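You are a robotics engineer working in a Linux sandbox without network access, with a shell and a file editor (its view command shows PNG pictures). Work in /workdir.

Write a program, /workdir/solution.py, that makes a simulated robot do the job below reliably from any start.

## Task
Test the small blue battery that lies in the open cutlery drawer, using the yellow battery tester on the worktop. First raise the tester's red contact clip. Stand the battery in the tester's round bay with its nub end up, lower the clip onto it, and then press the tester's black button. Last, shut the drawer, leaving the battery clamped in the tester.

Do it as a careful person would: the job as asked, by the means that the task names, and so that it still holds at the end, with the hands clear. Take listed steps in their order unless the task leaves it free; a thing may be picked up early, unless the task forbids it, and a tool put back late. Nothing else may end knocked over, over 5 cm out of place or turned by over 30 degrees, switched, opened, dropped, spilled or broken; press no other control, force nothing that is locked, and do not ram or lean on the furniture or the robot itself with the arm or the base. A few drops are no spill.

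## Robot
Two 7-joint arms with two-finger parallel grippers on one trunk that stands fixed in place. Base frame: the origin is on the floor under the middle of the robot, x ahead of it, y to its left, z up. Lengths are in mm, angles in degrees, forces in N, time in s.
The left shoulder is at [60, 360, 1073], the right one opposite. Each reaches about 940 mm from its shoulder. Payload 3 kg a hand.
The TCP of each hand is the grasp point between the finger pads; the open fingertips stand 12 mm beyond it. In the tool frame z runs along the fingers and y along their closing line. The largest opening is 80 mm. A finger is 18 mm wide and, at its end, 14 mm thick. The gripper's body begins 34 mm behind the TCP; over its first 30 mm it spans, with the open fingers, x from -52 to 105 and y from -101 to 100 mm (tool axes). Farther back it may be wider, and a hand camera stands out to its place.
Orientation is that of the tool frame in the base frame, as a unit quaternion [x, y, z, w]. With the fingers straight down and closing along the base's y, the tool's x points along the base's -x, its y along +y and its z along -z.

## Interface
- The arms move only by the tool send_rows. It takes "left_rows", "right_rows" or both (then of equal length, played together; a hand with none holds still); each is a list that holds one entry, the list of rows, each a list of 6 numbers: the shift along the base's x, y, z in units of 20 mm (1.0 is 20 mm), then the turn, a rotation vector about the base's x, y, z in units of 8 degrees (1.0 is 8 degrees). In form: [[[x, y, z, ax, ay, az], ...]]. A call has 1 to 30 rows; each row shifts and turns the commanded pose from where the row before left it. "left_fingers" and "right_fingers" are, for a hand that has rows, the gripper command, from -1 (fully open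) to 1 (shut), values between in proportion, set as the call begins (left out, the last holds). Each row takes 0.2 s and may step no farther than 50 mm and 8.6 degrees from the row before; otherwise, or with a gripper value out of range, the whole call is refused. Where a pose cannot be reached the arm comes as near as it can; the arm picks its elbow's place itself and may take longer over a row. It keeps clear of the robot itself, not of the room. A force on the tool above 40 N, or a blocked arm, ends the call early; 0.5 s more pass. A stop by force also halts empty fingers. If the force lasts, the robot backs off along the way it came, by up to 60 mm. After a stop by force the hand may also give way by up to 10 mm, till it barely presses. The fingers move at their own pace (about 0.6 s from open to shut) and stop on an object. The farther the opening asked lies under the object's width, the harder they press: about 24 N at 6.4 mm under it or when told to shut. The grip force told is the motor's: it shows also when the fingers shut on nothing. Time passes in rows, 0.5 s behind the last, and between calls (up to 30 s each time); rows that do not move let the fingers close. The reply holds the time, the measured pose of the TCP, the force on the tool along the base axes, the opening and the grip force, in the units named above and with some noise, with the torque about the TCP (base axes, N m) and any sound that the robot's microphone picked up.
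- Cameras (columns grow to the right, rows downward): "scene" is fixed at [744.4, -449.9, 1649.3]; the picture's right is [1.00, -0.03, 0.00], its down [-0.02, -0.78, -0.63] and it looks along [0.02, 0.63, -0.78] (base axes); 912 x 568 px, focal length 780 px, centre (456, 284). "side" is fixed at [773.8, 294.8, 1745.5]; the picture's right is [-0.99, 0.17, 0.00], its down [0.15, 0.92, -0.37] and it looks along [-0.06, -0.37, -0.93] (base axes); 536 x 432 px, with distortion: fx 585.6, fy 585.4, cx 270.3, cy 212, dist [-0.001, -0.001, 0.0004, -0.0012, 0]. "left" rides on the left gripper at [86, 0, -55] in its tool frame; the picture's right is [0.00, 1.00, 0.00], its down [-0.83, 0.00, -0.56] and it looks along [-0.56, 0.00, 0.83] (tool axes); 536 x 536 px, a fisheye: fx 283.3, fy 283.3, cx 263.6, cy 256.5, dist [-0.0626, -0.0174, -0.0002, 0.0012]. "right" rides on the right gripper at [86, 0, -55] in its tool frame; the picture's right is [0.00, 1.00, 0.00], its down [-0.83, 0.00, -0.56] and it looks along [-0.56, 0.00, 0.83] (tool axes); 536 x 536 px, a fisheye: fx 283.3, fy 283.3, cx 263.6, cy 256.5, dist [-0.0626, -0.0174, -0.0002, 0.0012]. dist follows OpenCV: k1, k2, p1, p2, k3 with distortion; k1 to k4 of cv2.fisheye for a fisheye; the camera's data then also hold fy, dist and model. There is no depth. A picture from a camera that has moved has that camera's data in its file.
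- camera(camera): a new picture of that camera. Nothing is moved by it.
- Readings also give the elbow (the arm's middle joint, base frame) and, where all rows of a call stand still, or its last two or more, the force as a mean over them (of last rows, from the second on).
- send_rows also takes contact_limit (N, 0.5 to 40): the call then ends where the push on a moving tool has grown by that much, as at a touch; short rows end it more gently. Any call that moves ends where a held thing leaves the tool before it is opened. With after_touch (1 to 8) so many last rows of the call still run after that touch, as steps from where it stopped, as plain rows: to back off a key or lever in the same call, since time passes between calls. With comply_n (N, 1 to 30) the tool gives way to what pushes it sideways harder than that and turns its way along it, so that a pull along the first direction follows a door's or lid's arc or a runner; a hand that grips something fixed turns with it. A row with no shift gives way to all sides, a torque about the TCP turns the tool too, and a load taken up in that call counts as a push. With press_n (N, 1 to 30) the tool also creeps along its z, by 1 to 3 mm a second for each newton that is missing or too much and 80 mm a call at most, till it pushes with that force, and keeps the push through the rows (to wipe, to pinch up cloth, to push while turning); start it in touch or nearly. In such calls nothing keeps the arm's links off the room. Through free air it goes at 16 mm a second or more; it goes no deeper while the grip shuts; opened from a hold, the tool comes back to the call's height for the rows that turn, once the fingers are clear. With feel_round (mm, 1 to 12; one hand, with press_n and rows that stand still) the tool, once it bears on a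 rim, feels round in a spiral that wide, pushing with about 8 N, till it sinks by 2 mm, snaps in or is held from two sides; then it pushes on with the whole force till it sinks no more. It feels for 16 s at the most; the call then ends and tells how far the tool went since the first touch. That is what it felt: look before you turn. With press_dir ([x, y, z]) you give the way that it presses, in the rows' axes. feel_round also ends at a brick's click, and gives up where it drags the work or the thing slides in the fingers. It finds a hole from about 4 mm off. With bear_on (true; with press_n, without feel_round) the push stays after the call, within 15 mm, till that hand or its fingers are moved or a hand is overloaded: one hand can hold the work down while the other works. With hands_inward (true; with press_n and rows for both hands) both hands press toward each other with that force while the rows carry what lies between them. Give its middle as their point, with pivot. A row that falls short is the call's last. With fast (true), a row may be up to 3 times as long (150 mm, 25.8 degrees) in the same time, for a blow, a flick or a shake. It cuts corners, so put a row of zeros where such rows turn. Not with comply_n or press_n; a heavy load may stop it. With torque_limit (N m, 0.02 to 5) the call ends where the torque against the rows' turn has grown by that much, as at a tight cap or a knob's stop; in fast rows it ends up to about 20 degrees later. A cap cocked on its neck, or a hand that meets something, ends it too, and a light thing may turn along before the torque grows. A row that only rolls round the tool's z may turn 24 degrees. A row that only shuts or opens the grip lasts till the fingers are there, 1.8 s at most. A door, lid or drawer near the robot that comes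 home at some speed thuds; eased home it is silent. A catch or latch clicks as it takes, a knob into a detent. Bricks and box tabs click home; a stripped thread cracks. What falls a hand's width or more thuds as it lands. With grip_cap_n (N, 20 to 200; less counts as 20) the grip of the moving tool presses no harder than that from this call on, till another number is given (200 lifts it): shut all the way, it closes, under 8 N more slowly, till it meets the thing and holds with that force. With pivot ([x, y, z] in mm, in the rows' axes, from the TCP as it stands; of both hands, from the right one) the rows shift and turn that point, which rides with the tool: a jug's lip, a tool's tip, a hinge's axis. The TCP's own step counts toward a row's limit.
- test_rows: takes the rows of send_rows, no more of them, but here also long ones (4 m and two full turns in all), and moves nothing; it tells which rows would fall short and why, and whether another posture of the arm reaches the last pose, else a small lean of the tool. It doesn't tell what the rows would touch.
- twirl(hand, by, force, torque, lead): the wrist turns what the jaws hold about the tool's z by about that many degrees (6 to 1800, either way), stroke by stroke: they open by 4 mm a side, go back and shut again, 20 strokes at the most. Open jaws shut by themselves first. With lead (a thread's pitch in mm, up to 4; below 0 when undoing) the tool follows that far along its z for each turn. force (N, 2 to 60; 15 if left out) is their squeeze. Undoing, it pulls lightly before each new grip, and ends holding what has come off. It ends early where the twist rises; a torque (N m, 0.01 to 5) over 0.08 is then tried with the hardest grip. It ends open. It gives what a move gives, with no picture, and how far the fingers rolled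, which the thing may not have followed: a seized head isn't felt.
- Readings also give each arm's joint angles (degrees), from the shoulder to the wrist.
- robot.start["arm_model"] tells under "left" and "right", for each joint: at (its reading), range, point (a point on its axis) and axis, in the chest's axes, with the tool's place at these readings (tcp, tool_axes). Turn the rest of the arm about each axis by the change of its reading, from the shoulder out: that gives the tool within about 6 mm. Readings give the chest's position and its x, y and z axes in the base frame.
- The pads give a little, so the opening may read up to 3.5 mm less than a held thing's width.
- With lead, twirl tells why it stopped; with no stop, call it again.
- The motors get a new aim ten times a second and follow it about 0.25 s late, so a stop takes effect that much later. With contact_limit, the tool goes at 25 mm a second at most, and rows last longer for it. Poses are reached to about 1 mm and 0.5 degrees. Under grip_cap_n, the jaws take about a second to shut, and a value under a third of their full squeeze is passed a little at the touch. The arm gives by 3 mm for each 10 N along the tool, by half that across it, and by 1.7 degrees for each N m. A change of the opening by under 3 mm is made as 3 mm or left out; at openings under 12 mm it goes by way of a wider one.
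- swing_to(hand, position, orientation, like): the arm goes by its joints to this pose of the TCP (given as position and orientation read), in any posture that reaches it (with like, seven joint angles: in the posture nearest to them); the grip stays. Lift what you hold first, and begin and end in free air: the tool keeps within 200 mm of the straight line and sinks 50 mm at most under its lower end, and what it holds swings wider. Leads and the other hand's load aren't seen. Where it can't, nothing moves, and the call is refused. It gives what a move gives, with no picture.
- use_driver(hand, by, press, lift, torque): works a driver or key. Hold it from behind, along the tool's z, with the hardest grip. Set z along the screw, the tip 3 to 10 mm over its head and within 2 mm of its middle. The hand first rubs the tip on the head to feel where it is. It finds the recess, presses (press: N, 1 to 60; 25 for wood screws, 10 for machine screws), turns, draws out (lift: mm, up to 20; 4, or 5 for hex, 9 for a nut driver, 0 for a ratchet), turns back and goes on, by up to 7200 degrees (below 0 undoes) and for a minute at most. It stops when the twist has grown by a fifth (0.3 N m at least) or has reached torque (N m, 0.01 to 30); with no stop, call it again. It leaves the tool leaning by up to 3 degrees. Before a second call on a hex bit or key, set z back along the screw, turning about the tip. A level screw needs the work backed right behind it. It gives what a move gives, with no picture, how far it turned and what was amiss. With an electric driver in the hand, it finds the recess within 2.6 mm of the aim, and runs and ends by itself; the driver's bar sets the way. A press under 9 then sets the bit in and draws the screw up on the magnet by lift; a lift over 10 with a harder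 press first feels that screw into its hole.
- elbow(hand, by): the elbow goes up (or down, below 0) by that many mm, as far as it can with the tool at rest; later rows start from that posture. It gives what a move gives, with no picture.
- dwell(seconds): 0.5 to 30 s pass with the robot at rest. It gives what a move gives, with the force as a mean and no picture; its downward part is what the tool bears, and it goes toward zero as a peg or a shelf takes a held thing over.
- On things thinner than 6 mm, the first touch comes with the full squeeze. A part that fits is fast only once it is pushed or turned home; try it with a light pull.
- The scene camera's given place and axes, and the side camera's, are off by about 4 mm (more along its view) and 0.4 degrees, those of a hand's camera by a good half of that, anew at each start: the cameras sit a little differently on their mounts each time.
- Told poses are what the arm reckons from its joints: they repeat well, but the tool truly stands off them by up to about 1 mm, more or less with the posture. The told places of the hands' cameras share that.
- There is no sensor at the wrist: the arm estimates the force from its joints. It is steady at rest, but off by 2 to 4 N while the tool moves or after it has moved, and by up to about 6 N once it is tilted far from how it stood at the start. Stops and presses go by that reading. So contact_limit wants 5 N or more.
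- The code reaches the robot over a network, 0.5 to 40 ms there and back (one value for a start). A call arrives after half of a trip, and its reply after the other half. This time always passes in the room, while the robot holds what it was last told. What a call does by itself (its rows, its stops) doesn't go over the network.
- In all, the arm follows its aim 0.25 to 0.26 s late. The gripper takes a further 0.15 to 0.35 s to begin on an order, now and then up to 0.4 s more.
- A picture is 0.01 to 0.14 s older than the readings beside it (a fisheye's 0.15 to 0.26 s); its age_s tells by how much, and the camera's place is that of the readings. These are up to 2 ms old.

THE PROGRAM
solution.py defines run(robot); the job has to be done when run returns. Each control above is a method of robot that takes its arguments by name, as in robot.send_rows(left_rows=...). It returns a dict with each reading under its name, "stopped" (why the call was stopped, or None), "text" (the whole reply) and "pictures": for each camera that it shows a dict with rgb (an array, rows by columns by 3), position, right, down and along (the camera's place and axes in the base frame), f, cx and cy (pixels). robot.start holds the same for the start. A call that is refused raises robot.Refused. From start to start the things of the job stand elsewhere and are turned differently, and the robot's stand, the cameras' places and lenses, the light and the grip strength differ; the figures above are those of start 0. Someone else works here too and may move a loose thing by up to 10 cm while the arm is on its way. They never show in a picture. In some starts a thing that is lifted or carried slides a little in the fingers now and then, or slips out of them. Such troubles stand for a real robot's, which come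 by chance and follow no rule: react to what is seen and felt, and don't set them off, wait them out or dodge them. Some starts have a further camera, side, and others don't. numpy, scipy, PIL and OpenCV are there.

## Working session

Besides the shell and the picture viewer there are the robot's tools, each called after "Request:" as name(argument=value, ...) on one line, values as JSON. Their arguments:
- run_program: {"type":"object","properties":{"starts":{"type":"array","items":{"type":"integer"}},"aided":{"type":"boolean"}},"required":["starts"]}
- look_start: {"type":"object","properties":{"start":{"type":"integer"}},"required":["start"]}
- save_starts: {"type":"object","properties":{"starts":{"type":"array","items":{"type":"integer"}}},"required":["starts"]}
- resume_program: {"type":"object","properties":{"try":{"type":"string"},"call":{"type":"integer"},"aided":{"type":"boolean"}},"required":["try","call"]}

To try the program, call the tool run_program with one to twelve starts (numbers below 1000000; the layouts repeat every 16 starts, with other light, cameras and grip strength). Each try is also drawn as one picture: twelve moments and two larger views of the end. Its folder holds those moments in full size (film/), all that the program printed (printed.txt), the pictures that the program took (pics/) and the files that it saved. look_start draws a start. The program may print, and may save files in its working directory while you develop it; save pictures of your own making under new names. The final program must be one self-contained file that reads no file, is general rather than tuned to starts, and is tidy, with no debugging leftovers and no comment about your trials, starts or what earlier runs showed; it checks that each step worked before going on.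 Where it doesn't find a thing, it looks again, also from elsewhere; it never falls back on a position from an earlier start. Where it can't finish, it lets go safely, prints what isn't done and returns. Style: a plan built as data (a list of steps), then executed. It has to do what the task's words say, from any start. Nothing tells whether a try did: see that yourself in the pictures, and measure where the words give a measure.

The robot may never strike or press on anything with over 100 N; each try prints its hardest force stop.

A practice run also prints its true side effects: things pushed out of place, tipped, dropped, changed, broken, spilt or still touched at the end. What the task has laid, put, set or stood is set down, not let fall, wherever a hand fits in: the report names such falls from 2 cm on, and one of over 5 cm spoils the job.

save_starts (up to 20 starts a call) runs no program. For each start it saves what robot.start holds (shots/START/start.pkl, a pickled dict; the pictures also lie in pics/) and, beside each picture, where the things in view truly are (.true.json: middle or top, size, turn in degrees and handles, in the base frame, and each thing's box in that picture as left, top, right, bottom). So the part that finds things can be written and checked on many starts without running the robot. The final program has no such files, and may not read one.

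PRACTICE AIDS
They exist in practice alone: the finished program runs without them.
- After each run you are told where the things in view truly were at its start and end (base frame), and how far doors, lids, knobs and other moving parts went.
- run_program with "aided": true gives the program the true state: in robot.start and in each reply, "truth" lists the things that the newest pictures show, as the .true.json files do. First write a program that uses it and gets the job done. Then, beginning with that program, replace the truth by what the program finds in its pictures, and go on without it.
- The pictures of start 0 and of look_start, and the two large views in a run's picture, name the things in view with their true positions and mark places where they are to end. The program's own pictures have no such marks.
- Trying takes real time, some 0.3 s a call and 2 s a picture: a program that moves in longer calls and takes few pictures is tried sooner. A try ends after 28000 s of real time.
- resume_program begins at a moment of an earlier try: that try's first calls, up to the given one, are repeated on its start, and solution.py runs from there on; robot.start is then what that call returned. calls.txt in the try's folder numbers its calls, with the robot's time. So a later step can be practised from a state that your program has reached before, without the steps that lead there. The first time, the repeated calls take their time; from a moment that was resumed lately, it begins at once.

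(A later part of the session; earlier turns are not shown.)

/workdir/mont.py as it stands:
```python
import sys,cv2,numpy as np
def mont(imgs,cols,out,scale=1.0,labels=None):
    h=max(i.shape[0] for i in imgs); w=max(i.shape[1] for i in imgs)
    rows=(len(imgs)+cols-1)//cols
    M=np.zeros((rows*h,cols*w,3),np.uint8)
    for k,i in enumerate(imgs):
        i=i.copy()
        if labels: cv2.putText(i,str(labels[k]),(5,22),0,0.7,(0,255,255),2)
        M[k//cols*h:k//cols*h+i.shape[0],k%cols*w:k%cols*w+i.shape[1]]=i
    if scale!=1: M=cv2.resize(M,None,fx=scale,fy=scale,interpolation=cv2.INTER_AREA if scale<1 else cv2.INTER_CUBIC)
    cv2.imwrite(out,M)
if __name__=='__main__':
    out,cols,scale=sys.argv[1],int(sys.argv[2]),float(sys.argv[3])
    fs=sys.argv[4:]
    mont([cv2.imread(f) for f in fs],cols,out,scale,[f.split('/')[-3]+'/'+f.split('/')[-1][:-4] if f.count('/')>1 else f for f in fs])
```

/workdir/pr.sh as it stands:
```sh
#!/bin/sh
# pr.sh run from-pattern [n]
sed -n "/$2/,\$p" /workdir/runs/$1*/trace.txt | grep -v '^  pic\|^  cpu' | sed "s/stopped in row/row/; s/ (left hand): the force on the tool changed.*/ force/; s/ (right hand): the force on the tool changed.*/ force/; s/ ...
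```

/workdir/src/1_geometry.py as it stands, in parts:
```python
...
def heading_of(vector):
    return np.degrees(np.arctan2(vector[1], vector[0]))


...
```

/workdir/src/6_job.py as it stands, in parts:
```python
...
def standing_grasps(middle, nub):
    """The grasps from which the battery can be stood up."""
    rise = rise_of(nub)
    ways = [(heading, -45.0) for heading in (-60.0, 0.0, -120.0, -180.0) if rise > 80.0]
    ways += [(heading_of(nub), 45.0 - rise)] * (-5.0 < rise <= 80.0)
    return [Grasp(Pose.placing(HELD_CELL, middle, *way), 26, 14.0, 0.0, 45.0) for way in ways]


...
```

```bash
cd /workdir && cat src/1_geometry.py src/2_shapes.py src/3_vision.py
```

```text
"""Test the blue battery from the cutlery drawer in the yellow tester, then shut the drawer.

Things are found by fitting models of their shapes to the pictures. Moves are checked against a
model of the arms and the furniture before they are made. PLAN, at the end, lists the steps.
Lengths are in mm and angles in degrees; positions are in the base frame unless noted.
"""
from collections import namedtuple
from functools import lru_cache
from itertools import combinations, product

import cv2
import numpy as np
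from scipy.spatial import ConvexHull
from scipy.spatial.transform import Rotation

UP = np.array([0.0, 0.0, 1.0])
HANDS = ("left", "right")


class Trouble(Exception):
    """A step did not go as meant; it may be tried again."""


# ------------------------------------------------------------------------------------ geometry

def unit(vectors):
    vectors = np.asarray(vectors, float)
    return vectors / (np.linalg.norm(vectors, axis=-1, keepdims=True) + 1e-12)


def sin(angle):
    return np.sin(np.radians(angle))


def cos(angle):
    return np.cos(np.radians(angle))


def wrap(angle):
    return (angle + 180.0) % 360.0 - 180.0


def level(heading):
    """The horizontal unit vector with this heading."""
    return np.array([cos(heading), sin(heading), 0.0])


def heading_of(vector):
    return np.degrees(np.arctan2(vector[1], vector[0]))


def turn(vector):
    """The rotation matrix of a rotation vector."""
    return cv2.Rodrigues(np.radians(np.asarray(vector, float)))[0]


def turn_between(first, second):
    """The rotation vector that takes one set of axes to another."""
    return Rotation.from_matrix(second @ first.T).as_rotvec(degrees=True)


def grid(*ranges):
    return np.array(list(product(*ranges)), float)


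class Frame(namedtuple("Frame", "origin axes")):
    """A rigid placement; the columns of axes are its x, y and z."""

    @staticmethod
    def upright(x, y, z, heading):
        return Frame(np.array([x, y, z], float), turn(UP * heading))

    def world(self, points):
        return np.asarray(points, float) @ self.axes.T + self.origin

    def local(self, points):
        return (np.asarray(points, float) - self.origin) @ self.axes


class Pose(namedtuple("Pose", "point heading lean")):
    """A hand pose with a level closing line.

    The hand leans back towards its heading with the camera on its upper side; with a negative
    lean it leans the opposite way with the camera on its lower side.
    """

    @property
    def axes(self):
        out = level(self.heading)
        x = UP * sin(self.lean) - out * cos(self.lean)
        z = -UP * cos(self.lean) - out * sin(self.lean)
        return np.column_stack([x, level(self.heading + 90.0), z])

    @property
    def frame(self):
        return Frame(self.point, self.axes)

    def shifted(self, shift):
        return self._replace(point=self.point + shift)

    def backed(self, distance):
        return self.shifted(-self.axes[:, 2] * distance)

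    def way_to(self, goal, stride, twist):
        """Poses from here to the goal, no farther apart than the stride and the twist."""
        turning = np.hypot(goal.heading - self.heading, goal.lean - self.lean)
        count = int(max(np.linalg.norm(goal.point - self.point) / stride, turning / twist)) + 1
        return [Pose(*(a + (b - a) * (i + 1) / count for a, b in zip(self, goal)))
                for i in range(count)]

    @staticmethod
    def placing(spot, target, heading, lean):
        """The pose that brings a spot of the tool frame to a target."""
        pose = Pose(np.asarray(target, float), heading, lean)
        return pose.shifted(-pose.axes @ spot)


class Solid:
    """A convex part, with points sampled along its edges."""

    def __init__(self, corners, colour=None, spacing=2.0):
        hull = ConvexHull(corners)
        self.colour = colour
        self.normals, self.offsets = hull.equations[:, :3], hull.equations[:, 3]
        self.middle = hull.points.mean(0)
        self.radius = np.linalg.norm(hull.points - self.middle, axis=1).max()
        samples = []
        for face, (simplex, neighbours) in enumerate(zip(hull.simplices, hull.neighbors)):
            for opposite, other in enumerate(neighbours):
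                if face < other and self.normals[face] @ self.normals[other] < 0.9999:
                    a, b = hull.points[np.delete(simplex, opposite)]
                    count = int(np.ceil(np.linalg.norm(b - a) / spacing))
                    samples += [(a + (b - a) * (i + 0.5) / count, unit(b - a), (face, other))
                                for i in range(count)]
        self.points, self.tangents, self.faces = (np.array(column) for column in zip(*samples))

    def skin(self, spacing=12.0):
        """Points spread over the edges and faces."""
        points = grid(*[np.linspace(low, high, int((high - low) / spacing) + 2)
                        for low, high in zip(self.points.min(0), self.points.max(0))])
        depth = (points @ self.normals.T + self.offsets).max(1)
        return np.vstack([self.points, points[(depth < 0.01) & (depth > -2.0)]])

    def outline(self, eye):
        """The points of the silhouette as seen from the eye, and their outward directions."""
        facing = self.normals @ eye + self.offsets > 0
        rim = facing[self.faces[:, 0]] != facing[self.faces[:, 1]]
        points = self.points[rim]
        outward = unit(np.cross(self.tangents[rim], points - eye))
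        return points, outward * np.sign(((points - self.middle) * outward).sum(1))[:, None]

    def hides(self, eye, points, grown):
        """Which points lie behind this part, grown by a margin, as seen from the eye."""
        height = self.normals @ eye + self.offsets - grown
        rate = (points - eye) @ self.normals.T
        crossing = -height / np.where(abs(rate) < 1e-9, 1e-9, rate)
        enter = np.where(rate < 0, crossing, 0.0).max(1)
        leave = np.where(rate >= 0, crossing, 1.0).min(1)
        return np.maximum(enter, 0.0) < np.minimum(leave, 1.0)


def box(xs, ys, zs, rounding=0.0):
    """The corners of a box whose edges may be rounded."""
    corners = grid(*[(low + rounding, high - rounding) for low, high in (xs, ys, zs)])
    if not rounding:
        return corners
    octant = np.unique(np.round([[cos(a) * cos(b), sin(a) * cos(b), sin(b)]
                                 for a, b in product((0, 30, 60, 90), repeat=2)], 9), axis=0)
    return np.vstack([c + rounding * octant * np.sign(c - corners.mean(0)) for c in corners])


def cylinder(x, y, radius, zs):
    return np.array([[x + radius * cos(a), y + radius * sin(a), z]
                     for a in range(0, 360, 10) for z in zs])


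# ------------------------------------------------------------------------- shapes of the things

# Tester frame: on the worktop under the bay, x towards the dial, y towards the button.
BAY_FLOOR, BAY_RIM = 30.0, 47.5
HINGE = np.array([0.0, -16.0, 81.0])
BUTTON = np.array([0.0, 39.5, 30.5])
DIAL = np.array([58.4, 15.8, 27.0])
TESTER = [Solid(box((-17, 93.3), (-19.8, 50.7), (0, 25.7), 4.0), "yellow", 3.0),
          Solid(cylinder(*DIAL[:2], 30.5, (26, DIAL[2])), "plain", 4.0),
          Solid(cylinder(*BUTTON[:2], 7.8, (26.3, BUTTON[2])), "black"),
          Solid(box((-11.1, 11.1), (-11.1, 11.1), (26, BAY_RIM), 1.5), "black", 1.5),
          Solid(box((-5.6, 5.6), (-18.8, -14.2), (26, 77)), "black")]
CLIP = Solid(box((-9, 9), (0.6, 42.6), (1.2, 4.7)), "red")

# Battery frame: at its middle, z towards the nub, which is at the end with the black band.
CELL_RADIUS, CELL_HALF = 7.0, 25.0
CELL_BODY = Solid(cylinder(0, 0, CELL_RADIUS, (-CELL_HALF, 11.5)), "blue", 1.5)
CELL_BAND = Solid(cylinder(0, 0, CELL_RADIUS, (11.5, 23.5)), "black", 1.5)

# Drawer frame: over the middle of its front face at the worktop's height, x into the cupboard.
DRAWER_FLOOR = -132.0
FRONT_TOP, WALL_TOP = -45.0, -60.0
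HANDLE = np.array([-31.0, 0.0, -102.0])
OVERHANG = 18.0

# Tool frame.
LENS, LENS_AXIS = np.array([86.0, 0.0, -55.0]), unit([-0.5624, 0.0, 0.8269])
PALM = [Solid(box((-20, 20), (-101, 101), (-100, -34)), spacing=8.0),
        Solid(box((-52, -20), (-16, 16), (-82, -42)), spacing=6.0)]
CAMERA = Solid(np.array([[x, y, z] for x, z in ((78, -61), (97, -50), (111, -72), (93, -83))
                         for y in (-13, 13)], float), spacing=6.0)

UPPER_TIP, LOWER_TIP = np.array([9.0, 0.0, 12.0]), np.array([-9.0, 0.0, 12.0])
# The battery's middle when it is held for standing it up: 45 degrees off the fingers, by its nub end.
HELD_CELL = (15.0 * np.array([1.0, 0.0, 1.0]) + 8.5 * np.array([-1.0, 0.0, 1.0])) * sin(45)


@lru_cache(maxsize=None)
def finger_solids(opening):
    tip = box((-9, 9), (0, 14), (-6, 12))
    knuckle = np.vstack([grid((-9, 9), (8, 15), (-6,)), grid((-11, 11), (10, 26), (-22, -34))])
    return [Solid((part + [0, opening / 2, 0]) * [1, side, 1], spacing=4.0)
            for side in (-1, 1) for part in (tip, knuckle)]


def clip_frame(tester, angle):
    return Frame(tester.world(HINGE), tester.axes @ turn([angle, 0.0, 0.0]))


def cell_frame(centre, nub):
    z = unit(nub)
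    x = unit(np.cross([0.6, 0.5, 0.62], z))
    return Frame(centre, np.column_stack([x, np.cross(z, x), z]))


def placed_parts(state):
    """(name, solid, frame) for each part of the tester and the battery, where the state has them."""
    tester = Frame.upright(*state["tester"])
    parts = [("tester", solid, tester) for solid in TESTER]
    parts.append(("clip", CLIP, clip_frame(tester, state["clip"][0])))
    if "cell" in state:
        cell = cell_frame(state["cell"], state["nub"])
        parts += [("cell", CELL_BODY, cell), ("band", CELL_BAND, cell)]
    return parts


# ------------------------------------------------------------------------------------ pictures

class View:
    """A white-balanced picture with its camera and the hands that may be in the way."""

    def __init__(self, name, picture, readings):
        self.name = name
        axes = np.column_stack([picture[key] for key in ("right", "down", "along")])
        self.told = Frame(np.array(picture["position"], float), axes)
        self.focal = np.array([picture["f"], picture.get("fy", picture["f"])])
        self.centre = np.array([picture["cx"], picture["cy"]])
        self.fisheye = picture.get("model") == "fisheye"
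        self.distortion = picture.get("dist")
        self.hands = []
        for hand in HANDS:
            tool = tool_frame(readings, hand)
            solids = PALM + finger_solids(round(readings[hand + "_width"]))
            self.hands += [(solid, tool) for solid in solids + [CAMERA] * (hand != name)]

        rgb = cv2.GaussianBlur(np.asarray(picture["rgb"], np.float32), (0, 0), 0.6)
        lit = rgb[(rgb.min(2) > 50) & (rgb.max(2) < 240)]
        self.rgb = rgb / np.median(lit / lit.mean(1, keepdims=True), axis=0)
        r, g, b = cv2.split(self.rgb)
        total = r + g + b + 30.0
        yellow = (np.minimum(r, 1.4 * g) - b) / total / 0.35
        self.maps = {"yellow": yellow, "plain": -yellow, "red": (r - g) / total / 0.4,
                     "blue": (b - r) / total / 0.3, "black": -np.log(total / 400.0) / 1.2}

    def camera(self, state):
        """The camera's frame, corrected for how it sits on its mount."""
        mount = state.get(self.name + " mount")
        if mount is None:
            return self.told
        return Frame(self.told.world(mount[:3]), self.told.axes @ turn(mount[3:]))

    def bend(self, angle):
        return angle * np.polyval([*self.distortion[::-1], 1.0], angle * angle)

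    def project(self, points, state):
        seen = self.camera(state).local(points)
        if self.fisheye:
            radius = np.hypot(seen[..., 0], seen[..., 1]) + 1e-9
            scale = self.bend(np.minimum(np.arctan2(radius, seen[..., 2]), 1.4)) / radius
        else:
            scale = 1.0 / np.maximum(seen[..., 2], 1.0)
        return self.centre + self.focal * seen[..., :2] * scale[..., None]

    def rays(self, pixels, state):
        flat = (np.asarray(pixels, float) - self.centre) / self.focal
        radius = np.linalg.norm(flat, axis=-1, keepdims=True) + 1e-9
        angles = np.linspace(0.0, 1.3, 200)
        angle = np.interp(radius, self.bend(angles), angles) if self.fisheye else np.arctan(radius)
        seen = np.concatenate([flat / radius * np.sin(angle), np.cos(angle)], axis=-1)
        return seen @ self.camera(state).axes.T

    def shows(self, pixels):
        size = np.array(self.rgb.shape[1::-1])
        inside = ((pixels > 3) & (pixels < size - 4)).all(-1)
        if self.fisheye:
            inside &= np.linalg.norm(pixels - self.centre, axis=-1) < 0.51 * size[0]
        return inside

    def hidden(self, points, state):
        """Which points are behind a hand."""
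        eye = self.camera(state).origin
        return np.any([solid.hides(tool.local(eye), tool.local(points), 1.5)
                       for solid, tool in self.hands], axis=0)


def tool_frame(readings, hand):
    return Frame(np.array(readings[hand + "_position"], float),
                 Rotation.from_quat(readings[hand + "_orientation"]).as_matrix())


def sample(image, pixels):
    """The image's values at pixel positions of any shape."""
    flat = pixels.reshape(-1, pixels.shape[-2], 2).astype(np.float32)
    values = cv2.remap(image, flat, None, cv2.INTER_LINEAR, borderMode=cv2.BORDER_REPLICATE)
    return values.reshape(pixels.shape[:-1] + image.shape[2:])


Match = namedtuple("Match", "view part points normals pixels weights scale")


def match_outlines(view, state, names, reach):
    """For each visible outline point of the parts, the edge within reach (mm) that fits best."""
    parts = placed_parts(state)
    eye = view.camera(state).origin
    matches = []
    for index, (name, solid, frame) in enumerate(parts):
        points, outward = solid.outline(frame.local(eye))
        if name not in names or not len(points):
            continue
        spots = frame.world(points)
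        pixels = view.project(spots, state)
        free = view.shows(pixels) & ~view.hidden(spots, state)
        for _, other, place in parts:
            if other is not solid:
                free &= ~other.hides(place.local(eye), place.local(spots + unit(eye - spots)), 0.2)
        if not free.any():
            continue
        points, pixels = points[free], pixels[free]
        normals = view.project(frame.world(points + outward[free]), state) - pixels
        scale = np.linalg.norm(normals, axis=1).mean()
        span = max(2.0, reach * scale)
        normals = unit(normals)
        steps = np.arange(-span - 1.0, span + 1.01, 0.25)
        line = pixels[:, None] + normals[:, None] * steps[:, None]
        colour, rgb = sample(view.maps[solid.colour], line), sample(view.rgb, line)
        fall = np.clip((colour[:, :-8] - colour[:, 8:]) / 0.3, 0.0, 1.0)
        change = np.linalg.norm(rgb[:, :-8] - rgb[:, 8:], axis=2)
        steps = steps[4:-4]
        strength = fall * change
        best = (fall * np.sqrt(change) * np.exp(-0.7 * (steps / span) ** 2)).argmax(1)
        near = abs(steps - steps[best][:, None]) <= 1.5
        peak = (strength * near).max(1)
        crest = np.clip(strength * near - 0.6 * peak[:, None], 0.0, None) + 1e-9
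        offsets = (crest * steps).sum(1) / crest.sum(1)
        weights = np.clip((peak - 6.0) / 25.0, 0.0, 1.0)
        matches.append(Match(view, index, points, normals, pixels + normals * offsets[:, None],
                             weights, scale))
    return matches


def misses(match, state, parts):
    seen = match.view.project(parts[match.part][2].world(match.points), state)
    return ((seen - match.pixels) * match.normals).sum(1)


def refine(views, state, slack, reaches=(6.0, 4.0, 2.5, 1.5, 1.2)):
    """Fit the outlines of the tester, the battery or both to the views.

    slack tells how far each entry of the state may be off; other entries stay. Gives the new
    state and, for each kind of part, the share of its outline that then lies on an edge.
    """
    def varied(change):
        new, used = dict(state), 0
        for key, leeway in slack.items():
            new[key] = state[key] + change[used:used + len(state[key])] * leeway
            used += len(state[key])
        return new

    def errors(change):
        new = varied(change)
        parts = placed_parts(new)
        return np.concatenate([misses(match, new, parts) for match in matches])

    change = np.zeros(sum(len(state[key]) for key in slack))
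    names = ["tester", "clip"] * ("tester" in slack) + ["cell", "band"] * ("cell" in slack)
    for reach in reaches:
        matches = [match for view in views
                   for match in match_outlines(view, varied(change), names, reach)]
        if not matches:
            return state, dict.fromkeys(names, 0.0)
        owners = np.repeat(range(len(matches)), [len(match.points) for match in matches])
        trust = np.concatenate([match.weights for match in matches])
        grain = np.array([max(1.0, 0.6 * match.scale) for match in matches])[owners]
        now = errors(change)
        slopes = [(errors(change + 0.01 * step) - now) / 0.01 for step in np.eye(len(change))]
        # Blur makes each outline seem a little wider or narrower; that is solved for too.
        system = np.column_stack(slopes + [0.3 * np.eye(len(matches))[owners]])
        now -= system[:, :len(change)] @ change
        solution = np.concatenate([change, np.zeros(len(matches))])
        for _ in range(6):
            misfit = (now + system @ solution) / (0.5 * reach * grain)
            weights = 0.2 * trust / grain ** 2 / (1.0 + misfit ** 2)
            normal = system.T @ (system * weights[:, None]) + np.eye(len(solution))
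            solution = -np.linalg.solve(normal, system.T @ (now * weights))
        change = solution[:len(change)]
    good = (abs(errors(change)) < grain) & (trust > 0.2)
    kinds = np.array([placed_parts(state)[match.part][0] for match in matches])[owners]
    return varied(change), {name: good[kinds == name].sum() / max((kinds == name).sum(), 15)
                            for name in names}
```

```bash
cd /workdir && cat src/4_finding.py dev/wrap.py dev/lib.py dev/g1.py dev/show.py; ls runs dev
```

```text
# ------------------------------------------------------------------------------ finding things

def spots(views, state, colour, size, heights):
    """Places at the given heights, best first, where the views show a patch like this."""
    patches = []
    for index, view in enumerate(views):
        mask = (view.maps[colour] > 0.5).astype(np.uint8)
        mask = cv2.morphologyEx(mask, cv2.MORPH_CLOSE, np.ones((3, 3), np.uint8))
        _, _, stats, centres = cv2.connectedComponentsWithStats(mask)
        patches += [(index, view.camera(state).origin, view.rays(centre, state),
                     np.sqrt(area) / view.focal[0])
                    for area, centre in zip(stats[1:, 4], centres[1:]) if area >= 12]
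    if not patches:
        return []
    owners, eyes, rays, widths = (np.array(column) for column in zip(*patches))
    found = []
    for eye, ray in zip(eyes, rays):
        points = eye + ray * ((np.asarray(heights) - eye[2]) / ray[2])[:, None]
        distances = ((points[:, None] - eyes) * rays).sum(2)
        gaps = np.linalg.norm(np.cross(points[:, None] - eyes, rays), axis=2)
        sized = (widths * distances > 0.35 * size) & (widths * distances < 1.6 * size)
        votes = sized * np.exp(-(gaps / (0.4 * size)) ** 2)
        votes = sum(votes[:, owners == index].max(1) for index in set(owners))
        found.append((votes.max(), points[votes.argmax()]))
    kept = []
    for votes, point in sorted(found, key=lambda item: -item[0]):
        if votes > 0.9 and all(np.linalg.norm(point - other) > 0.5 * size for other in kept):
            kept.append(point)
    return kept[:4]


def spread(places, probes):
    """Where probe points of an upright frame lie for each place (x, y, z, heading)."""
    c, s = cos(places[:, 3:]), sin(places[:, 3:])
    x, y, z = probes.T
    return places[:, None, :3] + np.stack([c * x - s * y, s * x + c * y, z + 0 * c], axis=2)


def tint(views, state, colour, points):
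    """For each set of points, how much of a colour the views show there."""
    total = 0.0
    for view in views:
        pixels = view.project(points, state)
        total += (np.clip(sample(view.maps[colour], pixels), 0.0, 1.0) * view.shows(pixels)).mean(1)
    return total / len(views)


def search_tester(views, state, heights):
    """Rough places of the tester, best first."""
    ring = cylinder(0, 0, 1.0, (0,))[::4]
    dial = DIAL + 21.0 * ring
    casing = np.vstack([grid((-11, 18, 87), (20, 45), (25,)), grid((18, 30, 87), (-15,), (25,)),
                        grid((-15, 12, 38, 64, 91), (-18, 49), (12,))])
    around = np.vstack([grid((-10, 38, 86), (-32, 63), (12,)), grid((-29, 105), (-10, 40), (12,))])
    dark = np.vstack([BUTTON, [0, 0, 38], [0, 0, 45]])

    def scores(places):
        return sum(weight * tint(views, state, colour, spread(places, probes))
                   for weight, colour, probes in
                   ((1.5, "yellow", casing), (-0.7, "yellow", around), (-0.7, "yellow", dial),
                    (0.4, "black", dark), (-0.4, "black", dial)))

    found = []
    for spot in spots(views, state, "yellow", 70.0, np.asarray(heights) + 18.0):
        shifts = range(-24, 25, 8)
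        places = grid(shifts, shifts, (-18,), range(0, 360, 10)) + [*spot, 0]
        places[:, :3] = spread(places, -np.array([[38.0, 15.0, 0.0]]))[:, 0]
        best = places[scores(places).argmax()]
        shifts = range(-9, 10, 3)
        places = best + grid(shifts, shifts, range(-12, 13, 4) if len(heights) > 1 else (0,), shifts)
        found.append((scores(places).max(), places[scores(places).argmax()]))
    return [place for _, place in sorted(found, key=lambda item: -item[0])]


def search_clip(views, state):
    """The angle at which the clip covers the most red."""
    angles = np.arange(-2.0, 114.0, 2.0)
    tester = Frame.upright(*state["tester"])
    probes = grid((-7, 0, 7), range(10, 42, 5), (3,))
    points = np.array([clip_frame(tester, angle).world(probes) for angle in angles])
    redness = tint(views, state, "red", points)
    return np.median(angles[redness >= 0.95 * redness.max()])


def cell_tint(views, state, colour, middles, nubs, probes):
    """The tint at probes (sideways, towards the camera, towards the nub) of batteries so placed."""
    total = 0.0
    for view in views:
        aside = unit(np.cross(nubs, view.camera(state).origin - middles))
        axes = np.stack([aside, np.cross(aside, nubs), nubs], axis=1)
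        total += tint([view], state, colour, middles[:, None] + probes @ axes)
    return total / len(views)


ON_BAND = grid((-4, 4), (5.5,), (15, 21))


def search_cell(views, state, heights, rises):
    """Rough (middle, direction of the nub) of the battery, best first."""
    nubs = [level(heading) * cos(rise) + UP * sin(rise) for rise in rises
            for heading in range(0, 360, 20 if rise else 6)]
    shifts = grid((-4, -2, 0, 2, 4), (-4, -2, 0, 2, 4), (0,))
    nubs, shifts = np.repeat(nubs, len(shifts), axis=0), np.tile(shifts, (len(nubs), 1))
    found = []
    for spot in spots(views, state, "blue", 21.0, heights):
        middles = spot + shifts + 6.5 * nubs
        scores = sum(weight * cell_tint(views, state, colour, middles, nubs, probes)
                     for weight, colour, probes in (
                         (1.0, "blue", grid((-4.5, 4.5), (5,), (-23, -15, -7, 1, 9))),
                         (-0.4, "blue", ON_BAND), (0.5, "black", ON_BAND),
                         (-0.4, "blue", grid((-10, 10), (0,), (-22, -8, 6))),
                         (-0.3, "black", grid((0,), (0,), (-38, 38)))))
        scores = scores - 0.1 * abs(nubs[:, 2]) - 0.002 * np.linalg.norm(shifts, axis=1)
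        found.append((scores.max(), middles[scores.argmax()], nubs[scores.argmax()]))
    return [item[1:] for item in sorted(found, key=lambda item: -item[0])]


def band_fits(views, state):
    """Whether the battery stops being blue towards the end that is taken for its nub."""
    band, body = (cell_tint(views, state, "blue", state["cell"][None], unit(state["nub"])[None], probes)
                  for probes in (ON_BAND, ON_BAND - [0, 0, 16]))
    return band[0] < 0.6 * body[0]


def contrast(views, state, places, lines):
    """For each place, how clearly the views show straight level edges along its lines."""
    pieces = np.vstack([np.linspace(*line, 5) for line in lines])
    across = np.repeat([2.5 * unit(np.cross(np.subtract(*line), UP)) for line in lines], 5, axis=0)
    sides = [spread(places, pieces + side * across) for side in (-1, 1)]
    total = 0.0
    for view in views:
        first, second = (view.project(points, state) for points in sides)
        step = sample(view.maps["black"], first) - sample(view.maps["black"], second)
        step = np.clip(step / 0.2, -1.0, 1.0) * view.shows(first)
        total += abs(step.reshape(len(places), -1, 5).mean(2)).mean(1)
    return total / len(views)


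def lines_across(x, z, half):
    ends = np.linspace(-half, half, round(half / 40) + 1)
    return [((x, a, z), (x, b, z)) for a, b in zip(ends, ends[1:])]


FRONT_LINES = (lines_across(0, FRONT_TOP, 235) + lines_across(19, FRONT_TOP, 235)
               + lines_across(HANDLE[0] - 6, HANDLE[2], 90))
SIDE_LINES = ([((2, y, FRONT_TOP), (17, y, FRONT_TOP)) for y in (-240, 240)] * 2
              + [((x, y, WALL_TOP), (x + 70, y, WALL_TOP))
                 for x in (40, 110) for y in (-206, -198, 198, 206)])


def search_drawer(views, state):
    """The open drawer's place, how far it stands out from the worktop, and how clear it was."""
    x, y, z, _ = state["tester"]
    places = grid(np.arange(x - 550, x - 120, 3.0), (y / 2,), (z,), range(-12, 13, 2))
    found = []
    for place in places[np.argsort(-contrast(views, state, places, FRONT_LINES))[:6]]:
        row = place + np.outer(np.arange(-200, 201, 3), [*level(place[3] + 90), 0])
        scores = contrast(views, state, row, FRONT_LINES + SIDE_LINES)
        found.append((scores.max(), row[scores.argmax()]))
    places = max(found, key=lambda item: item[0])[1] + grid(
        range(-4, 5), range(-4, 5), (0,), np.arange(-1.5, 1.6, 0.5))
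    scores = contrast(views, state, places, FRONT_LINES + SIDE_LINES)
    drawer = places[scores.argmax()]
    depths = np.arange(120.0, Frame.upright(*drawer).local([x, y, z])[0] - 10.0)
    row = drawer + np.outer(depths, [*level(drawer[3]), 0])
    edges = contrast(views, state, row, lines_across(0, 0, 320))
    return drawer, depths[edges.argmax()], min(scores.max(), edges.max())


def needle_angle(view, state):
    """The direction, in the tester's frame, of the darkest spoke on the dial's scale."""
    angles = np.arange(-150.0, -29.0, 3.0)
    spokes = np.array([[DIAL + 1.5 * UP + radius * level(angle) for radius in range(6, 15)]
                       for angle in angles])
    pixels = view.project(Frame.upright(*state["tester"]).world(spokes), state)
    return angles[np.median(sample(view.maps["black"], pixels), axis=1).argmax()]


def clutter(view, state, points):
    """The share of these points at which the view shows an edge."""
    pixels = view.project(points, state)
    shade = view.maps["black"]
    edges = abs(shade - cv2.GaussianBlur(shade, (0, 0), 3.0)) > 0.03
    return np.where(view.shows(pixels), sample(edges.astype(np.float32), pixels[None])[0], 0.3).mean()




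# ======================= development harness (never in the final file)
import pickle as _pk, time as _tm, traceback as _tb
np.set_printoptions(precision=1, suppress=True, linewidth=200)
_print=print; _F=open('trace.txt','w')
def print(*a):
    _print(*a,file=_F,flush=True)
    if not str(a[0]).startswith((' ','==')): _print(*a)
_LOG=[]; _FITS=[]; _FAIL=[]; _T={}; _J=[None]; _STATES={}
_look=Body.look
def _note(r):
    for t in r.get('truth') or []: _T[t['name']]=t
class _R:
    def __init__(s,r): s.r=r; s.start=r.start; s.Refused=r.Refused; s.n=0; _note(r.start)
    def __getattr__(s,k):
        def f(**kw):
            o=getattr(s.r,k)(**kw); s.n+=1; _note(o)
            if k=='camera':
                j=_J[0]; _LOG.append(dict(cam=kw['camera'],pic=o['pictures'][kw['camera']],state={a:b for a,b in j.readings.items() if a not in('pictures','truth')},truth=o.get('truth'),est=dict(j.state),n=s.n))
                print(f'  pic {len(_LOG)-1} {kw["camera"]}')
            elif k=='send_rows':
                h='left' if 'left_rows' in kw else 'right'
                snd=[l for l in o['text'].split('\n') if not l.startswith(('left','right','chest','time','stopped in'))]
                ex={a:b for a,b in kw.items() if 'rows' not in a}
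                y=tool_frame(o,h).axes
                print(f'   c{s.n} t{o["time_s"]} {h[0]} n{len(kw[h+"_rows"][0])} {ex or ""} p{np.array(o[h+"_position"])} h{(heading_of(y[:,1])-90+228)%360-228:.0f} l{np.degrees(np.arctan2(y[2,0],-y[2,2])):.0f} F{o[h+"_force"]} w{o[h+"_width"]} J{np.round(o[h+"_joint angles"]).astype(int)}',('STOP '+o['stopped'][:90]) if o['stopped'] else '',snd or '')
            return o
        return f
def _lk(self,*c):
    V=_look(self,*c)
    for i,v in enumerate(V): v.idx=len(_LOG)-len(V)+i
    return V
Body.look=_lk
_refine=refine
def refine(views,state,slack,*a):
    st,q=_refine(views,state,slack,*a); s=''; things=slack; _FITS.append(dict(pics=[v.idx for v in views],start=dict(state),end=dict(st),slack=slack,q=q))
    if 'tester' in things:
        s+=f'tester {st["tester"]} clip {st["clip"][0]:.0f}'
        if 'battery tester bay' in _T: b=_T['battery tester bay']; s+=f' [err {st["tester"]-np.r_[b["top"],b["yaw"]+180]+[0,0,30,0]} clip {_T.get("battery tester contact clip",{}).get("now")}]'
    if 'cell' in things:
        s+=f' cell {st["cell"]} nub {heading_of(st["nub"]):.0f} rise {rise_of(unit(st["nub"])):.0f}'
        if 'alkaline cell' in _T: s+=f' [err {st["cell"]-_T["alkaline cell"]["centre"]}]'
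        if 'tester' in things: s+=f' foot {Frame.upright(*st["tester"]).local(st["cell"]-25*unit(st["nub"]))}'
    s+=''.join(f' {k[0]}m{st[k][:3]}' for k in slack if k in('left mount','right mount') and slack[k][0]>1.5)
    print('  fit',len(_FITS)-1,[v.idx for v in views],s,{k:round(float(v),2) for k,v in q.items() if v})
    return st,q
_sd=search_drawer
def search_drawer(*a):
    o=_sd(*a); d=_T.get('galley top drawer'); print('  drawer',o,d and o[0]-[d['centre'][0]-200,d['centre'][1],910,0]); return o
_na=needle_angle
def needle_angle(*a):
    o=_na(*a); print('  needle',o,_T.get('battery tester needle',{}).get('now'),_T.get('battery tester button',{}).get('now')); return o
def _wrapstep(i,st):
    def act(job):
        _J[0]=job; t=_tm.process_time()
        print(f'== {i} {st.name} (call {job.robot.n})')
        _STATES[job.robot.n]=(i,dict(job.state),job.grasp,dict(job.headings))
        try: st.act(job)
        except Trouble:
            _FAIL.append(dict(step=i,readings={a:b for a,b in job.readings.items() if a not in('pictures','truth')},state=dict(job.state),grasp=job.grasp and (tuple(job.grasp.pose),*job.grasp[1:]),headings=dict(job.headings),tb=_tb.format_exc()))
            raise
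        finally: print(f'  cpu {_tm.process_time()-t:.1f}')
    return st._replace(act=act)
PLAN[:]=[_wrapstep(i,s) for i,s in enumerate(PLAN)]
_run=run
def run(robot):
    try: _run(_R(robot))
    finally: _pk.dump(_LOG,open('log.pkl','wb')); _pk.dump(_FITS,open('fits.pkl','wb')); _pk.dump((_FAIL,{k:v for k,v in robot.start.items() if k!='pictures'}),open('fail.pkl','wb'))
import glob,types,sys,pickle,numpy as np,cv2
sys.path.insert(0,'/workdir')
from mont import mont
np.set_printoptions(precision=2,suppress=True,linewidth=170)
S=types.ModuleType('S'); exec(compile(''.join(open(f).read() for f in sorted(glob.glob('/workdir/src/*.py'))),'sol','exec'),S.__dict__)
def logviews(run):
    L=pickle.load(open(f'/workdir/runs/{run}/log.pkl','rb'))
    for l in L: l['view']=S.View(l['cam'],l['pic'],l['state'])
    return L
def overlay(view,state,things,size=480,reach=1.0):
    ms=S.match_outlines(view,state,things,reach); parts=S.placed_parts(state)
    if not ms: return np.zeros((size,size,3),np.uint8)
    px=np.vstack([m.pixels for m in ms]); c=(px.min(0)+px.max(0))/2; h=(px.max(0)-px.min(0)).max()/2+8; k=size/2/h
    M=np.array([[k,0,size/2-k*c[0]],[0,k,size/2-k*c[1]]])
    im=cv2.warpAffine((np.clip(view.rgb/255,0,1)**.7*255).astype(np.uint8)[...,::-1],M,(size,size),flags=cv2.INTER_CUBIC)
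    for m in ms:
        a=view.project(parts[m.part][2].world(m.points),state); e=S.misses(m,state,parts)
        for p,w,d in zip(a,m.weights,e):
            q=M@[*p,1]; cv2.circle(im,(int(q[0]*16),int(q[1]*16)),20,(0,255,0) if w>.2 and abs(d)<1 else (255,0,255),-1,cv2.LINE_AA,4)
    return im
from lib import *
from truth import load
from scipy.spatial.transform import Rotation as R
d,T=load(3); L=logviews('006_start3')
class Rb: start=d
J=S.Job(Rb); J.state=dict(L[-1]['est']); J.readings=dict(L[-1]['state']); J.drawer_views=[L[9]['view'],L[10]['view']]
p=S.Pose(np.array([607.2,-.6,819.1]),50,30)
J.readings.update({'left_position':p.point,'left_orientation':R.from_matrix(p.axes).as_quat(),'left_width':12.9,'left_joint angles':[31,43,-4,94,39,57,51]}); J.headings['left']=50
J.grasp=S.Grasp(p,31,14,180,30)
pose,m,n=J.laying_pose(J.grasp); print(pose,m,n)
goal=S.wound(pose.shifted(22*S.UP)); room=J.room('left'); pts=np.vstack([S.hand_points(13,True),J.load()])
print([room.gap(q.frame.world(pts)) for q in (p,goal)])
for route in J.routes(p,goal)[::4]:
    poses=[q for a,b in zip([p]+route,route) for q in a.way_to(b,12,4)]
    g=[room.gap(q.frame.world(pts)) for q in poses]
    j=J.joints('left'); msg='ok'
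    for k,q in enumerate(poses):
        j2=J.arms['left'].solve(q.frame,j)
        if j2 is None: msg=f'ik {k} {q} {j}'; break
        j=j2
        if room.gap(*J.arms['left'].balls(j))<0: msg=f'ball {k} {q}'; break
    print(len(route),len(poses),round(min(g),1),np.argmin(g),msg)
from lib import *
# show.py run idx... : pictures; fN = overlay(s) of fit N
d=glob.glob(f'/workdir/runs/{sys.argv[1]}*')[0]
L=pickle.load(open(d+'/log.pkl','rb')); F=pickle.load(open(d+'/fits.pkl','rb')); ims=[]; lab=[]
for a in sys.argv[2:]:
    if a[0]=='f':
        f=F[int(a[1:])]
        for i in f['pics']: l=L[i]; ims.append(overlay(S.View(l['cam'],l['pic'],l['state']),f['end'],list(f['q']),536,1.2)); lab.append(f'{a} {i}')
    else: ims.append(np.ascontiguousarray(L[int(a)]['pic']['rgb'][...,::-1][:536,:536])); lab.append(a)
mont(ims,min(3,len(ims)),'/workdir/v/a.png',.9 if len(ims)<4 else .75,lab)
dev:
b1.py
b2.py
b3.py
base.py
cam.py
e1.py
e2.py
e3.py
e4.py
f1.py
f2.py
g1.py
g2.py
k1.py
kin.py
lib.py
m1.py
m2.py
m3.py
s1.py
show.py
t1.py
truth.py
wrap.py

runs:
002_start3
003_start3
004_start3
005_start3
006_start3
007_start3
008_start3
009_start3
010_start0
010_start10
010_start12
```

```bash
cd /workdir && python3 - <<'E'
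import re
p='src/6_job.py'; s=open(p).read()
s=s.replace("""    ways += [(heading_of(nub), 45.0 - rise)] * (-5.0 < rise <= 80.0)
""","""    if -5.0 < rise <= 80.0:
        ways.append((heading_of(nub), 45.0 - rise))
""")
open(p,'w').write(s)
E
./pr.sh 010_start0 '== 0' 40; echo; ./pr.sh 010_start10 '== 0' 20; echo;  ./pr.sh 010_start12 '== 0' 60
```

```text
== 0 find the tester and the drawer (call 0)
 fit 0 [0, 1, 2, 3] tester [875.7 -2.4 907. 30.2] clip -1 [err [-0.3 -0.4 -3. 0.2] clip -0.0] {'tester': 0.81, 'clip': 0.96}
 c5 t2.3 r n4 p[560.1 -340.3 1179.6] h0 l-0 F[-1.5, 0.6, 1.0] w79.9 J[2 -11 0 115 0 76 2] 
 c6 t5.1 l n11 p[853.7 82.8 1008.3] h-60 l-38 F[-0.7, 0.3, -1.0] w79.9 J[1 49 24 68 15 39 -57] 
 fit 1 [4] tester [877.2 -8.9 906.2 30. ] clip -1 [err [1.2 -6.9 -3.8 -0. ] clip -0.0] {'tester': 0.79, 'clip': 0.88}
 c9 t8.9 l n9 p[833.7 16.1 1018.3] h0 l-28 F[0.1, 0.9, -1.7] w79.9 J[36 49 -16 63 0 44 28] 
 fit 2 [5] tester [880.4 -4.5 905.6 30.4] clip -0 [err [4.4 -2.5 -4.4 0.4] clip -0.0] {'tester': 0.71, 'clip': 0.91}
Could not find the tester and the drawer: there is no clear way for the left hand.
== 0 find the tester and the drawer (call 11)
 fit 3 [6, 7, 8, 9] tester [878. -3.9 906.8 30.3] clip -1 [err [2. -1.9 -3.2 0.3] clip -0.0] {'tester': 0.75, 'clip': 0.85}
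 c16 t17.6 l n9 p[856.4 81.2 1005.2] h-60 l-38 F[0.8, -0.1, 0.8] w79.9 J[1 50 24 67 14 40 -57] 
 fit 4 [10] tester [877.4 -9.5 906.6 29.8] clip -1 [err [1.4 -7.5 -3.4 -0.2] clip -0.0] {'tester': 0.79, 'clip': 1.0}
 c19 t22.0 l n9 p[834.5 17.2 1017.2] h-0 l-28 F[-1.0, 0.8, -1.5] w79.9 J[35 49 -16 62 -1 44 28] 
 fit 5 [11] tester [880.6 -4.5 905.4 30.4] clip -0 [err [4.6 -2.5 -4.6 0.4] clip -0.0] {'tester': 0.71, 'clip': 0.86}
Could not find the tester and the drawer: there is no clear way for the left hand.
== 0 find the tester and the drawer (call 21)
 fit 6 [12, 13, 14, 15] tester [878.2 -3.9 906.7 30.3] clip -1 [err [2.2 -1.9 -3.3 0.3] clip -0.0] {'tester': 0.76, 'clip': 0.85}
 c26 t30.4 l n9 p[857.6 82.3 1007.1] h-60 l-38 F[-0.5, 0.4, -1.6] w79.9 J[0 50 25 67 14 40 -56] 
 fit 7 [16] tester [877.2 -9.3 906.4 29.9] clip -1 [err [1.2 -7.3 -3.6 -0.1] clip -0.0] {'tester': 0.79, 'clip': 0.98}
 c29 t34.0 l n9 p[833.6 15.5 1016.2] h-0 l-28 F[0.5, 0.5, -0.9] w79.9 J[35 49 -15 62 -2 44 28] 
 fit 8 [17] tester [880.3 -4.4 905.5 30.4] clip -0 [err [4.3 -2.4 -4.5 0.4] clip -0.0] {'tester': 0.71, 'clip': 0.94}
Could not find the tester and the drawer: there is no clear way for the left hand.
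== 0 find the tester and the drawer (call 31)
 fit 9 [18, 19, 20, 21] tester [878. -3.8 906.7 30.3] clip -1 [err [2. -1.8 -3.3 0.3] clip -0.0] {'tester': 0.75, 'clip': 0.89}
 c36 t41.9 l n9 p[857.1 82.6 1006.1] h-60 l-38 F[-2.1, -0.7, -1.6] w79.9 J[1 50 23 67 15 40 -57] 
 fit 10 [22] tester [877.5 -9.3 906.3 29.8] clip -1 [err [1.5 -7.3 -3.7 -0.2] clip -0.0] {'tester': 0.79, 'clip': 0.86}
 c39 t45.4 l n9 p[833.7 16.4 1017.6] h0 l-28 F[-1.1, 1.7, 0.2] w79.9 J[36 49 -16 62 0 45 28] 
 fit 11 [23] tester [880.3 -4.6 905.6 30.3] clip -1 [err [4.3 -2.6 -4.4 0.3] clip -0.0] {'tester': 0.7, 'clip': 0.88}
Could not find the tester and the drawer: there is no clear way for the left hand.
 c42 t54.1 l n13 p[561.7 298.7 1179.7] h-0 l-0 F[-1.4, 2.8, 0.3] w79.9 J[28 -11 -20 114 -4 76 10] 
Not done: find the tester and the drawer; raise the clip; find the battery; lay the battery handy; take the battery by its nub end; stand the battery in the bay; lower the clip; press the button; shut the drawe

== 0 find the tester and the drawer (call 0)
 fit 0 [0, 1, 2, 3] tester [853.5 107.9 909.8 29.9] clip -1 [err [-1.5 -5.1 -0.2 -0.1] clip -0.0] {'tester': 0.78, 'clip': 0.88}
 c5 t2.4 r n5 p[559.7 -339.8 1180.8] h0 l0 F[-0.9, 1.5, -1.9] w80.0 J[5 -11 -3 115 0 76 3] 
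 c6 t5.4 l n11 p[831.9 193.5 1008.8] h-60 l-38 F[-0.2, 1.0, -0.2] w80.0 J[-4 38 16 83 31 40 -74] 
 fit 1 [4] tester [854.9 103.8 908. 29.6] clip -0 [err [-0.1 -9.2 -2. -0.4] clip -0.0] {'tester': 0.78, 'clip': 0.97}
 c9 t8.9 l n9 p[812.9 129.5 1018.2] h-0 l-28 F[0.3, -0.2, 1.9] w80.0 J[37 36 -23 87 8 32 15] 
 fit 2 [5] tester [860.3 108.6 906.7 29.7] clip -0 [err [5.3 -4.4 -3.3 -0.3] clip -0.0] {'tester': 0.72, 'clip': 0.72}
Could not find the tester and the drawer: there is no clear way for the left hand.
== 0 find the tester and the drawer (call 11)
 fit 3 [6, 7, 8, 9] tester [857. 108.6 908.2 29.7] clip -1 [err [2. -4.4 -1.8 -0.3] clip -0.0] {'tester': 0.76, 'clip': 0.91}
 c16 t18.2 l n9 p[835.6 193.9 1006.4] h-60 l-38 F[-0.5, -0.9, -0.9] w80.0 J[-6 39 19 82 29 40 -73] 
 fit 4 [10] tester [855. 103.5 908.4 29.6] clip -1 [err [-0. -9.5 -1.6 -0.4] clip -0.0] {'tester': 0.79, 'clip': 1.0}
 c19 t21.7 l n9 p[812.9 129.4 1019.3] h0 l-28 F[-0.7, -0.5, 0.9] w80.0 J[37 36 -24 87 7 33 16] 
 fit 5 [11] tester [860.4 108.4 906.5 29.7] clip -0 [err [5.4 -4.6 -3.5 -0.3] clip -0.0] {'tester': 0.72, 'clip': 0.77}
Could not find the tester and the drawer: there is no clear way for the left hand.
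== 0 find the tester and the drawer (call 21)
 fit 6 [12, 13, 14, 15] tester [857.1 108.5 908.2 29.7] clip -1 [err [2.1 -4.5 -1.8 -0.3] clip -0.0] {'tester': 0.76, 'clip': 0.91}
 c26 t30.1 l n9 p[836. 194.9 1008. ] h-60 l-38 F[-1.5, -0.5, -0.9] w80.0 J[-6 39 18 81 29 41 -73] 
 fit 7 [16] tester [854.9 103.5 908.2 29.6] clip -1 [err [-0.1 -9.5 -1.8 -0.4] clip -0.0] {'tester': 0.81, 'clip': 0.95}
 c29 t33.5 l n9 p[811.4 129.2 1018.4] h0 l-28 F[-1.2, 0.4, 1.3] w80.0 J[37 36 -23 87 5 33 17] 

== 0 find the tester and the drawer (call 0)
 fit 0 [0, 1, 2, 3] tester [702.9 -18.5 908. 30.3] clip -1 [err [-2.1 -2.5 -2. 0.3] clip -0.0] {'tester': 0.82, 'clip': 0.93}
 c5 t1.9 r n2 p[559.9 -339.7 1179.6] h-0 l-0 F[0.7, 0.3, 0.0] w79.9 J[1 -11 1 115 0 76 2] 
 c6 t4.9 l n11 p[682.2 67.8 1007.9] h-60 l-38 F[-0.2, 0.4, 1.2] w79.9 J[8 19 17 113 44 24 -74] 
 fit 1 [4] tester [700.9 -17.2 909. 29.9] clip -0 [err [-4.1 -1.2 -1. -0.1] clip -0.0] {'tester': 0.78, 'clip': 1.0}
 c9 t8.4 l n9 p[657.6 8.5 1019.9] h0 l-28 F[2.2, 0.8, 2.0] w79.9 J[64 22 -34 110 -7 28 40] 
 fit 2 [5] tester [702.6 -19.8 909.3 30. ] clip -0 [err [-2.4 -3.8 -0.7 0. ] clip -0.0] {'tester': 0.69, 'clip': 0.67}
 c12 t10.7 l n2 p[657.5 7.7 1071.2] h-0 l-28 F[2.8, 1.3, 0.3] w79.9 J[64 18 -35 107 -9 34 40] 
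 c13 t15.0 l n19 p[697.3 57.6 1071.6] h110 l45 F[-2.1, -1.2, -0.1] w79.9 J[48 20 -31 104 67 46 87] 
 c14 t15.9 l n2 p[698.1 58.1 1021. ] h110 l45 F[-1.4, -1.4, 0.4] w79.9 J[46 23 -28 105 73 44 81] 
 fit 3 [6] tester [707.6 -15.7 911.6 30.2] clip -1 [err [2.6 0.3 1.6 0.2] clip -0.0] {'tester': 0.89, 'clip': 0.95}
 fit 4 [4, 5, 6] tester [704.5 -16.6 909.2 30.2] clip -0 [err [-0.5 -0.6 -0.8 0.2] clip -0.0] lm[2.9 0.5 1.6] {'tester': 0.79, 'clip': 0.88}
 drawer (array([377.5, -44.3, 909.2, 0. ]), np.float64(280.0), np.float32(0.34111333)) [-0.5 -3.3 -0.8 0. ]
== 1 raise the clip (call 16)
 c17 t20.1 l n6 {f1.0} p[698.1 57.9 1021.2] h110 l45 F[-1.1, -1.2, 0.0] w0.0 J[46 23 -28 105 72 44 81] 
 c18 t21.3 l n3 p[670.5 42.4 981.8] h120 l60 F[1.0, -1.4, -0.1] w0.0 J[44 22 -21 114 109 37 55] 
 fit 5 [7] tester [704.3 -16.3 909.2 30.2] clip -0 [err [-0.7 -0.3 -0.8 0.2] clip -0.0] {'tester': 0.74, 'clip': 0.98}
 c21 t23.8 l n4 p[686.9 12.5 976.7] h120 l60 F[-1.0, 0.3, -1.1] w0.0 J[44 26 -20 108 109 35 57] 
 c22 t29.5 l n26 {cl 10.0} p[708.3 -23.6 1018.5] h120 l60 F[-0.1, 0.0, 0.8] w0.0 J[47 28 -21 101 103 33 68] 
 c23 t31.4 l n7 p[673.6 36.8 1018.5] h120 l60 F[0.5, -1.8, -0.3] w0.0 J[45 19 -22 113 104 35 60] 
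 fit 6 [8] tester [704.1 -16.5 909.2 30.5] clip 102 [err [-0.9 -0.5 -0.8 0.5] clip 102.7] {'tester': 0.79, 'clip': 0.92}
== 2 find the battery (call 25)
 c26 t37.2 l n20 p[407.5 24.7 990.3] h-1 l-3 F[2.2, 1.1, 1.3] w0.0 J[59 -6 -14 139 -6 44 48] 
 c27 t39.8 l n6 {f-1.0} p[407.5 24.7 990.4] h-0 l-4 F[1.6, 0.4, 1.3] w79.6 J[59 -6 -14 139 -6 44 48] 
 c30 t43.0 l n4 p[406.9 -113.9 989.5] h-0 l-3 F[0.1, 0.1, 1.5] w79.6 J[68 11 -14 117 1 50 53] 
 fit 7 [9, 10] cell [629.5 -37.9 785.3] nub -120 rise 3 [err [-2.5 0.1 0.3]] {'cell': 1.0, 'band': 1.0}
 fit 8 [9, 10] cell [630.9 -37.9 784.2] nub -117 rise 0 [err [-1.1 0.1 -0.8]] {'cell': 1.0, 'band': 0.99}
```

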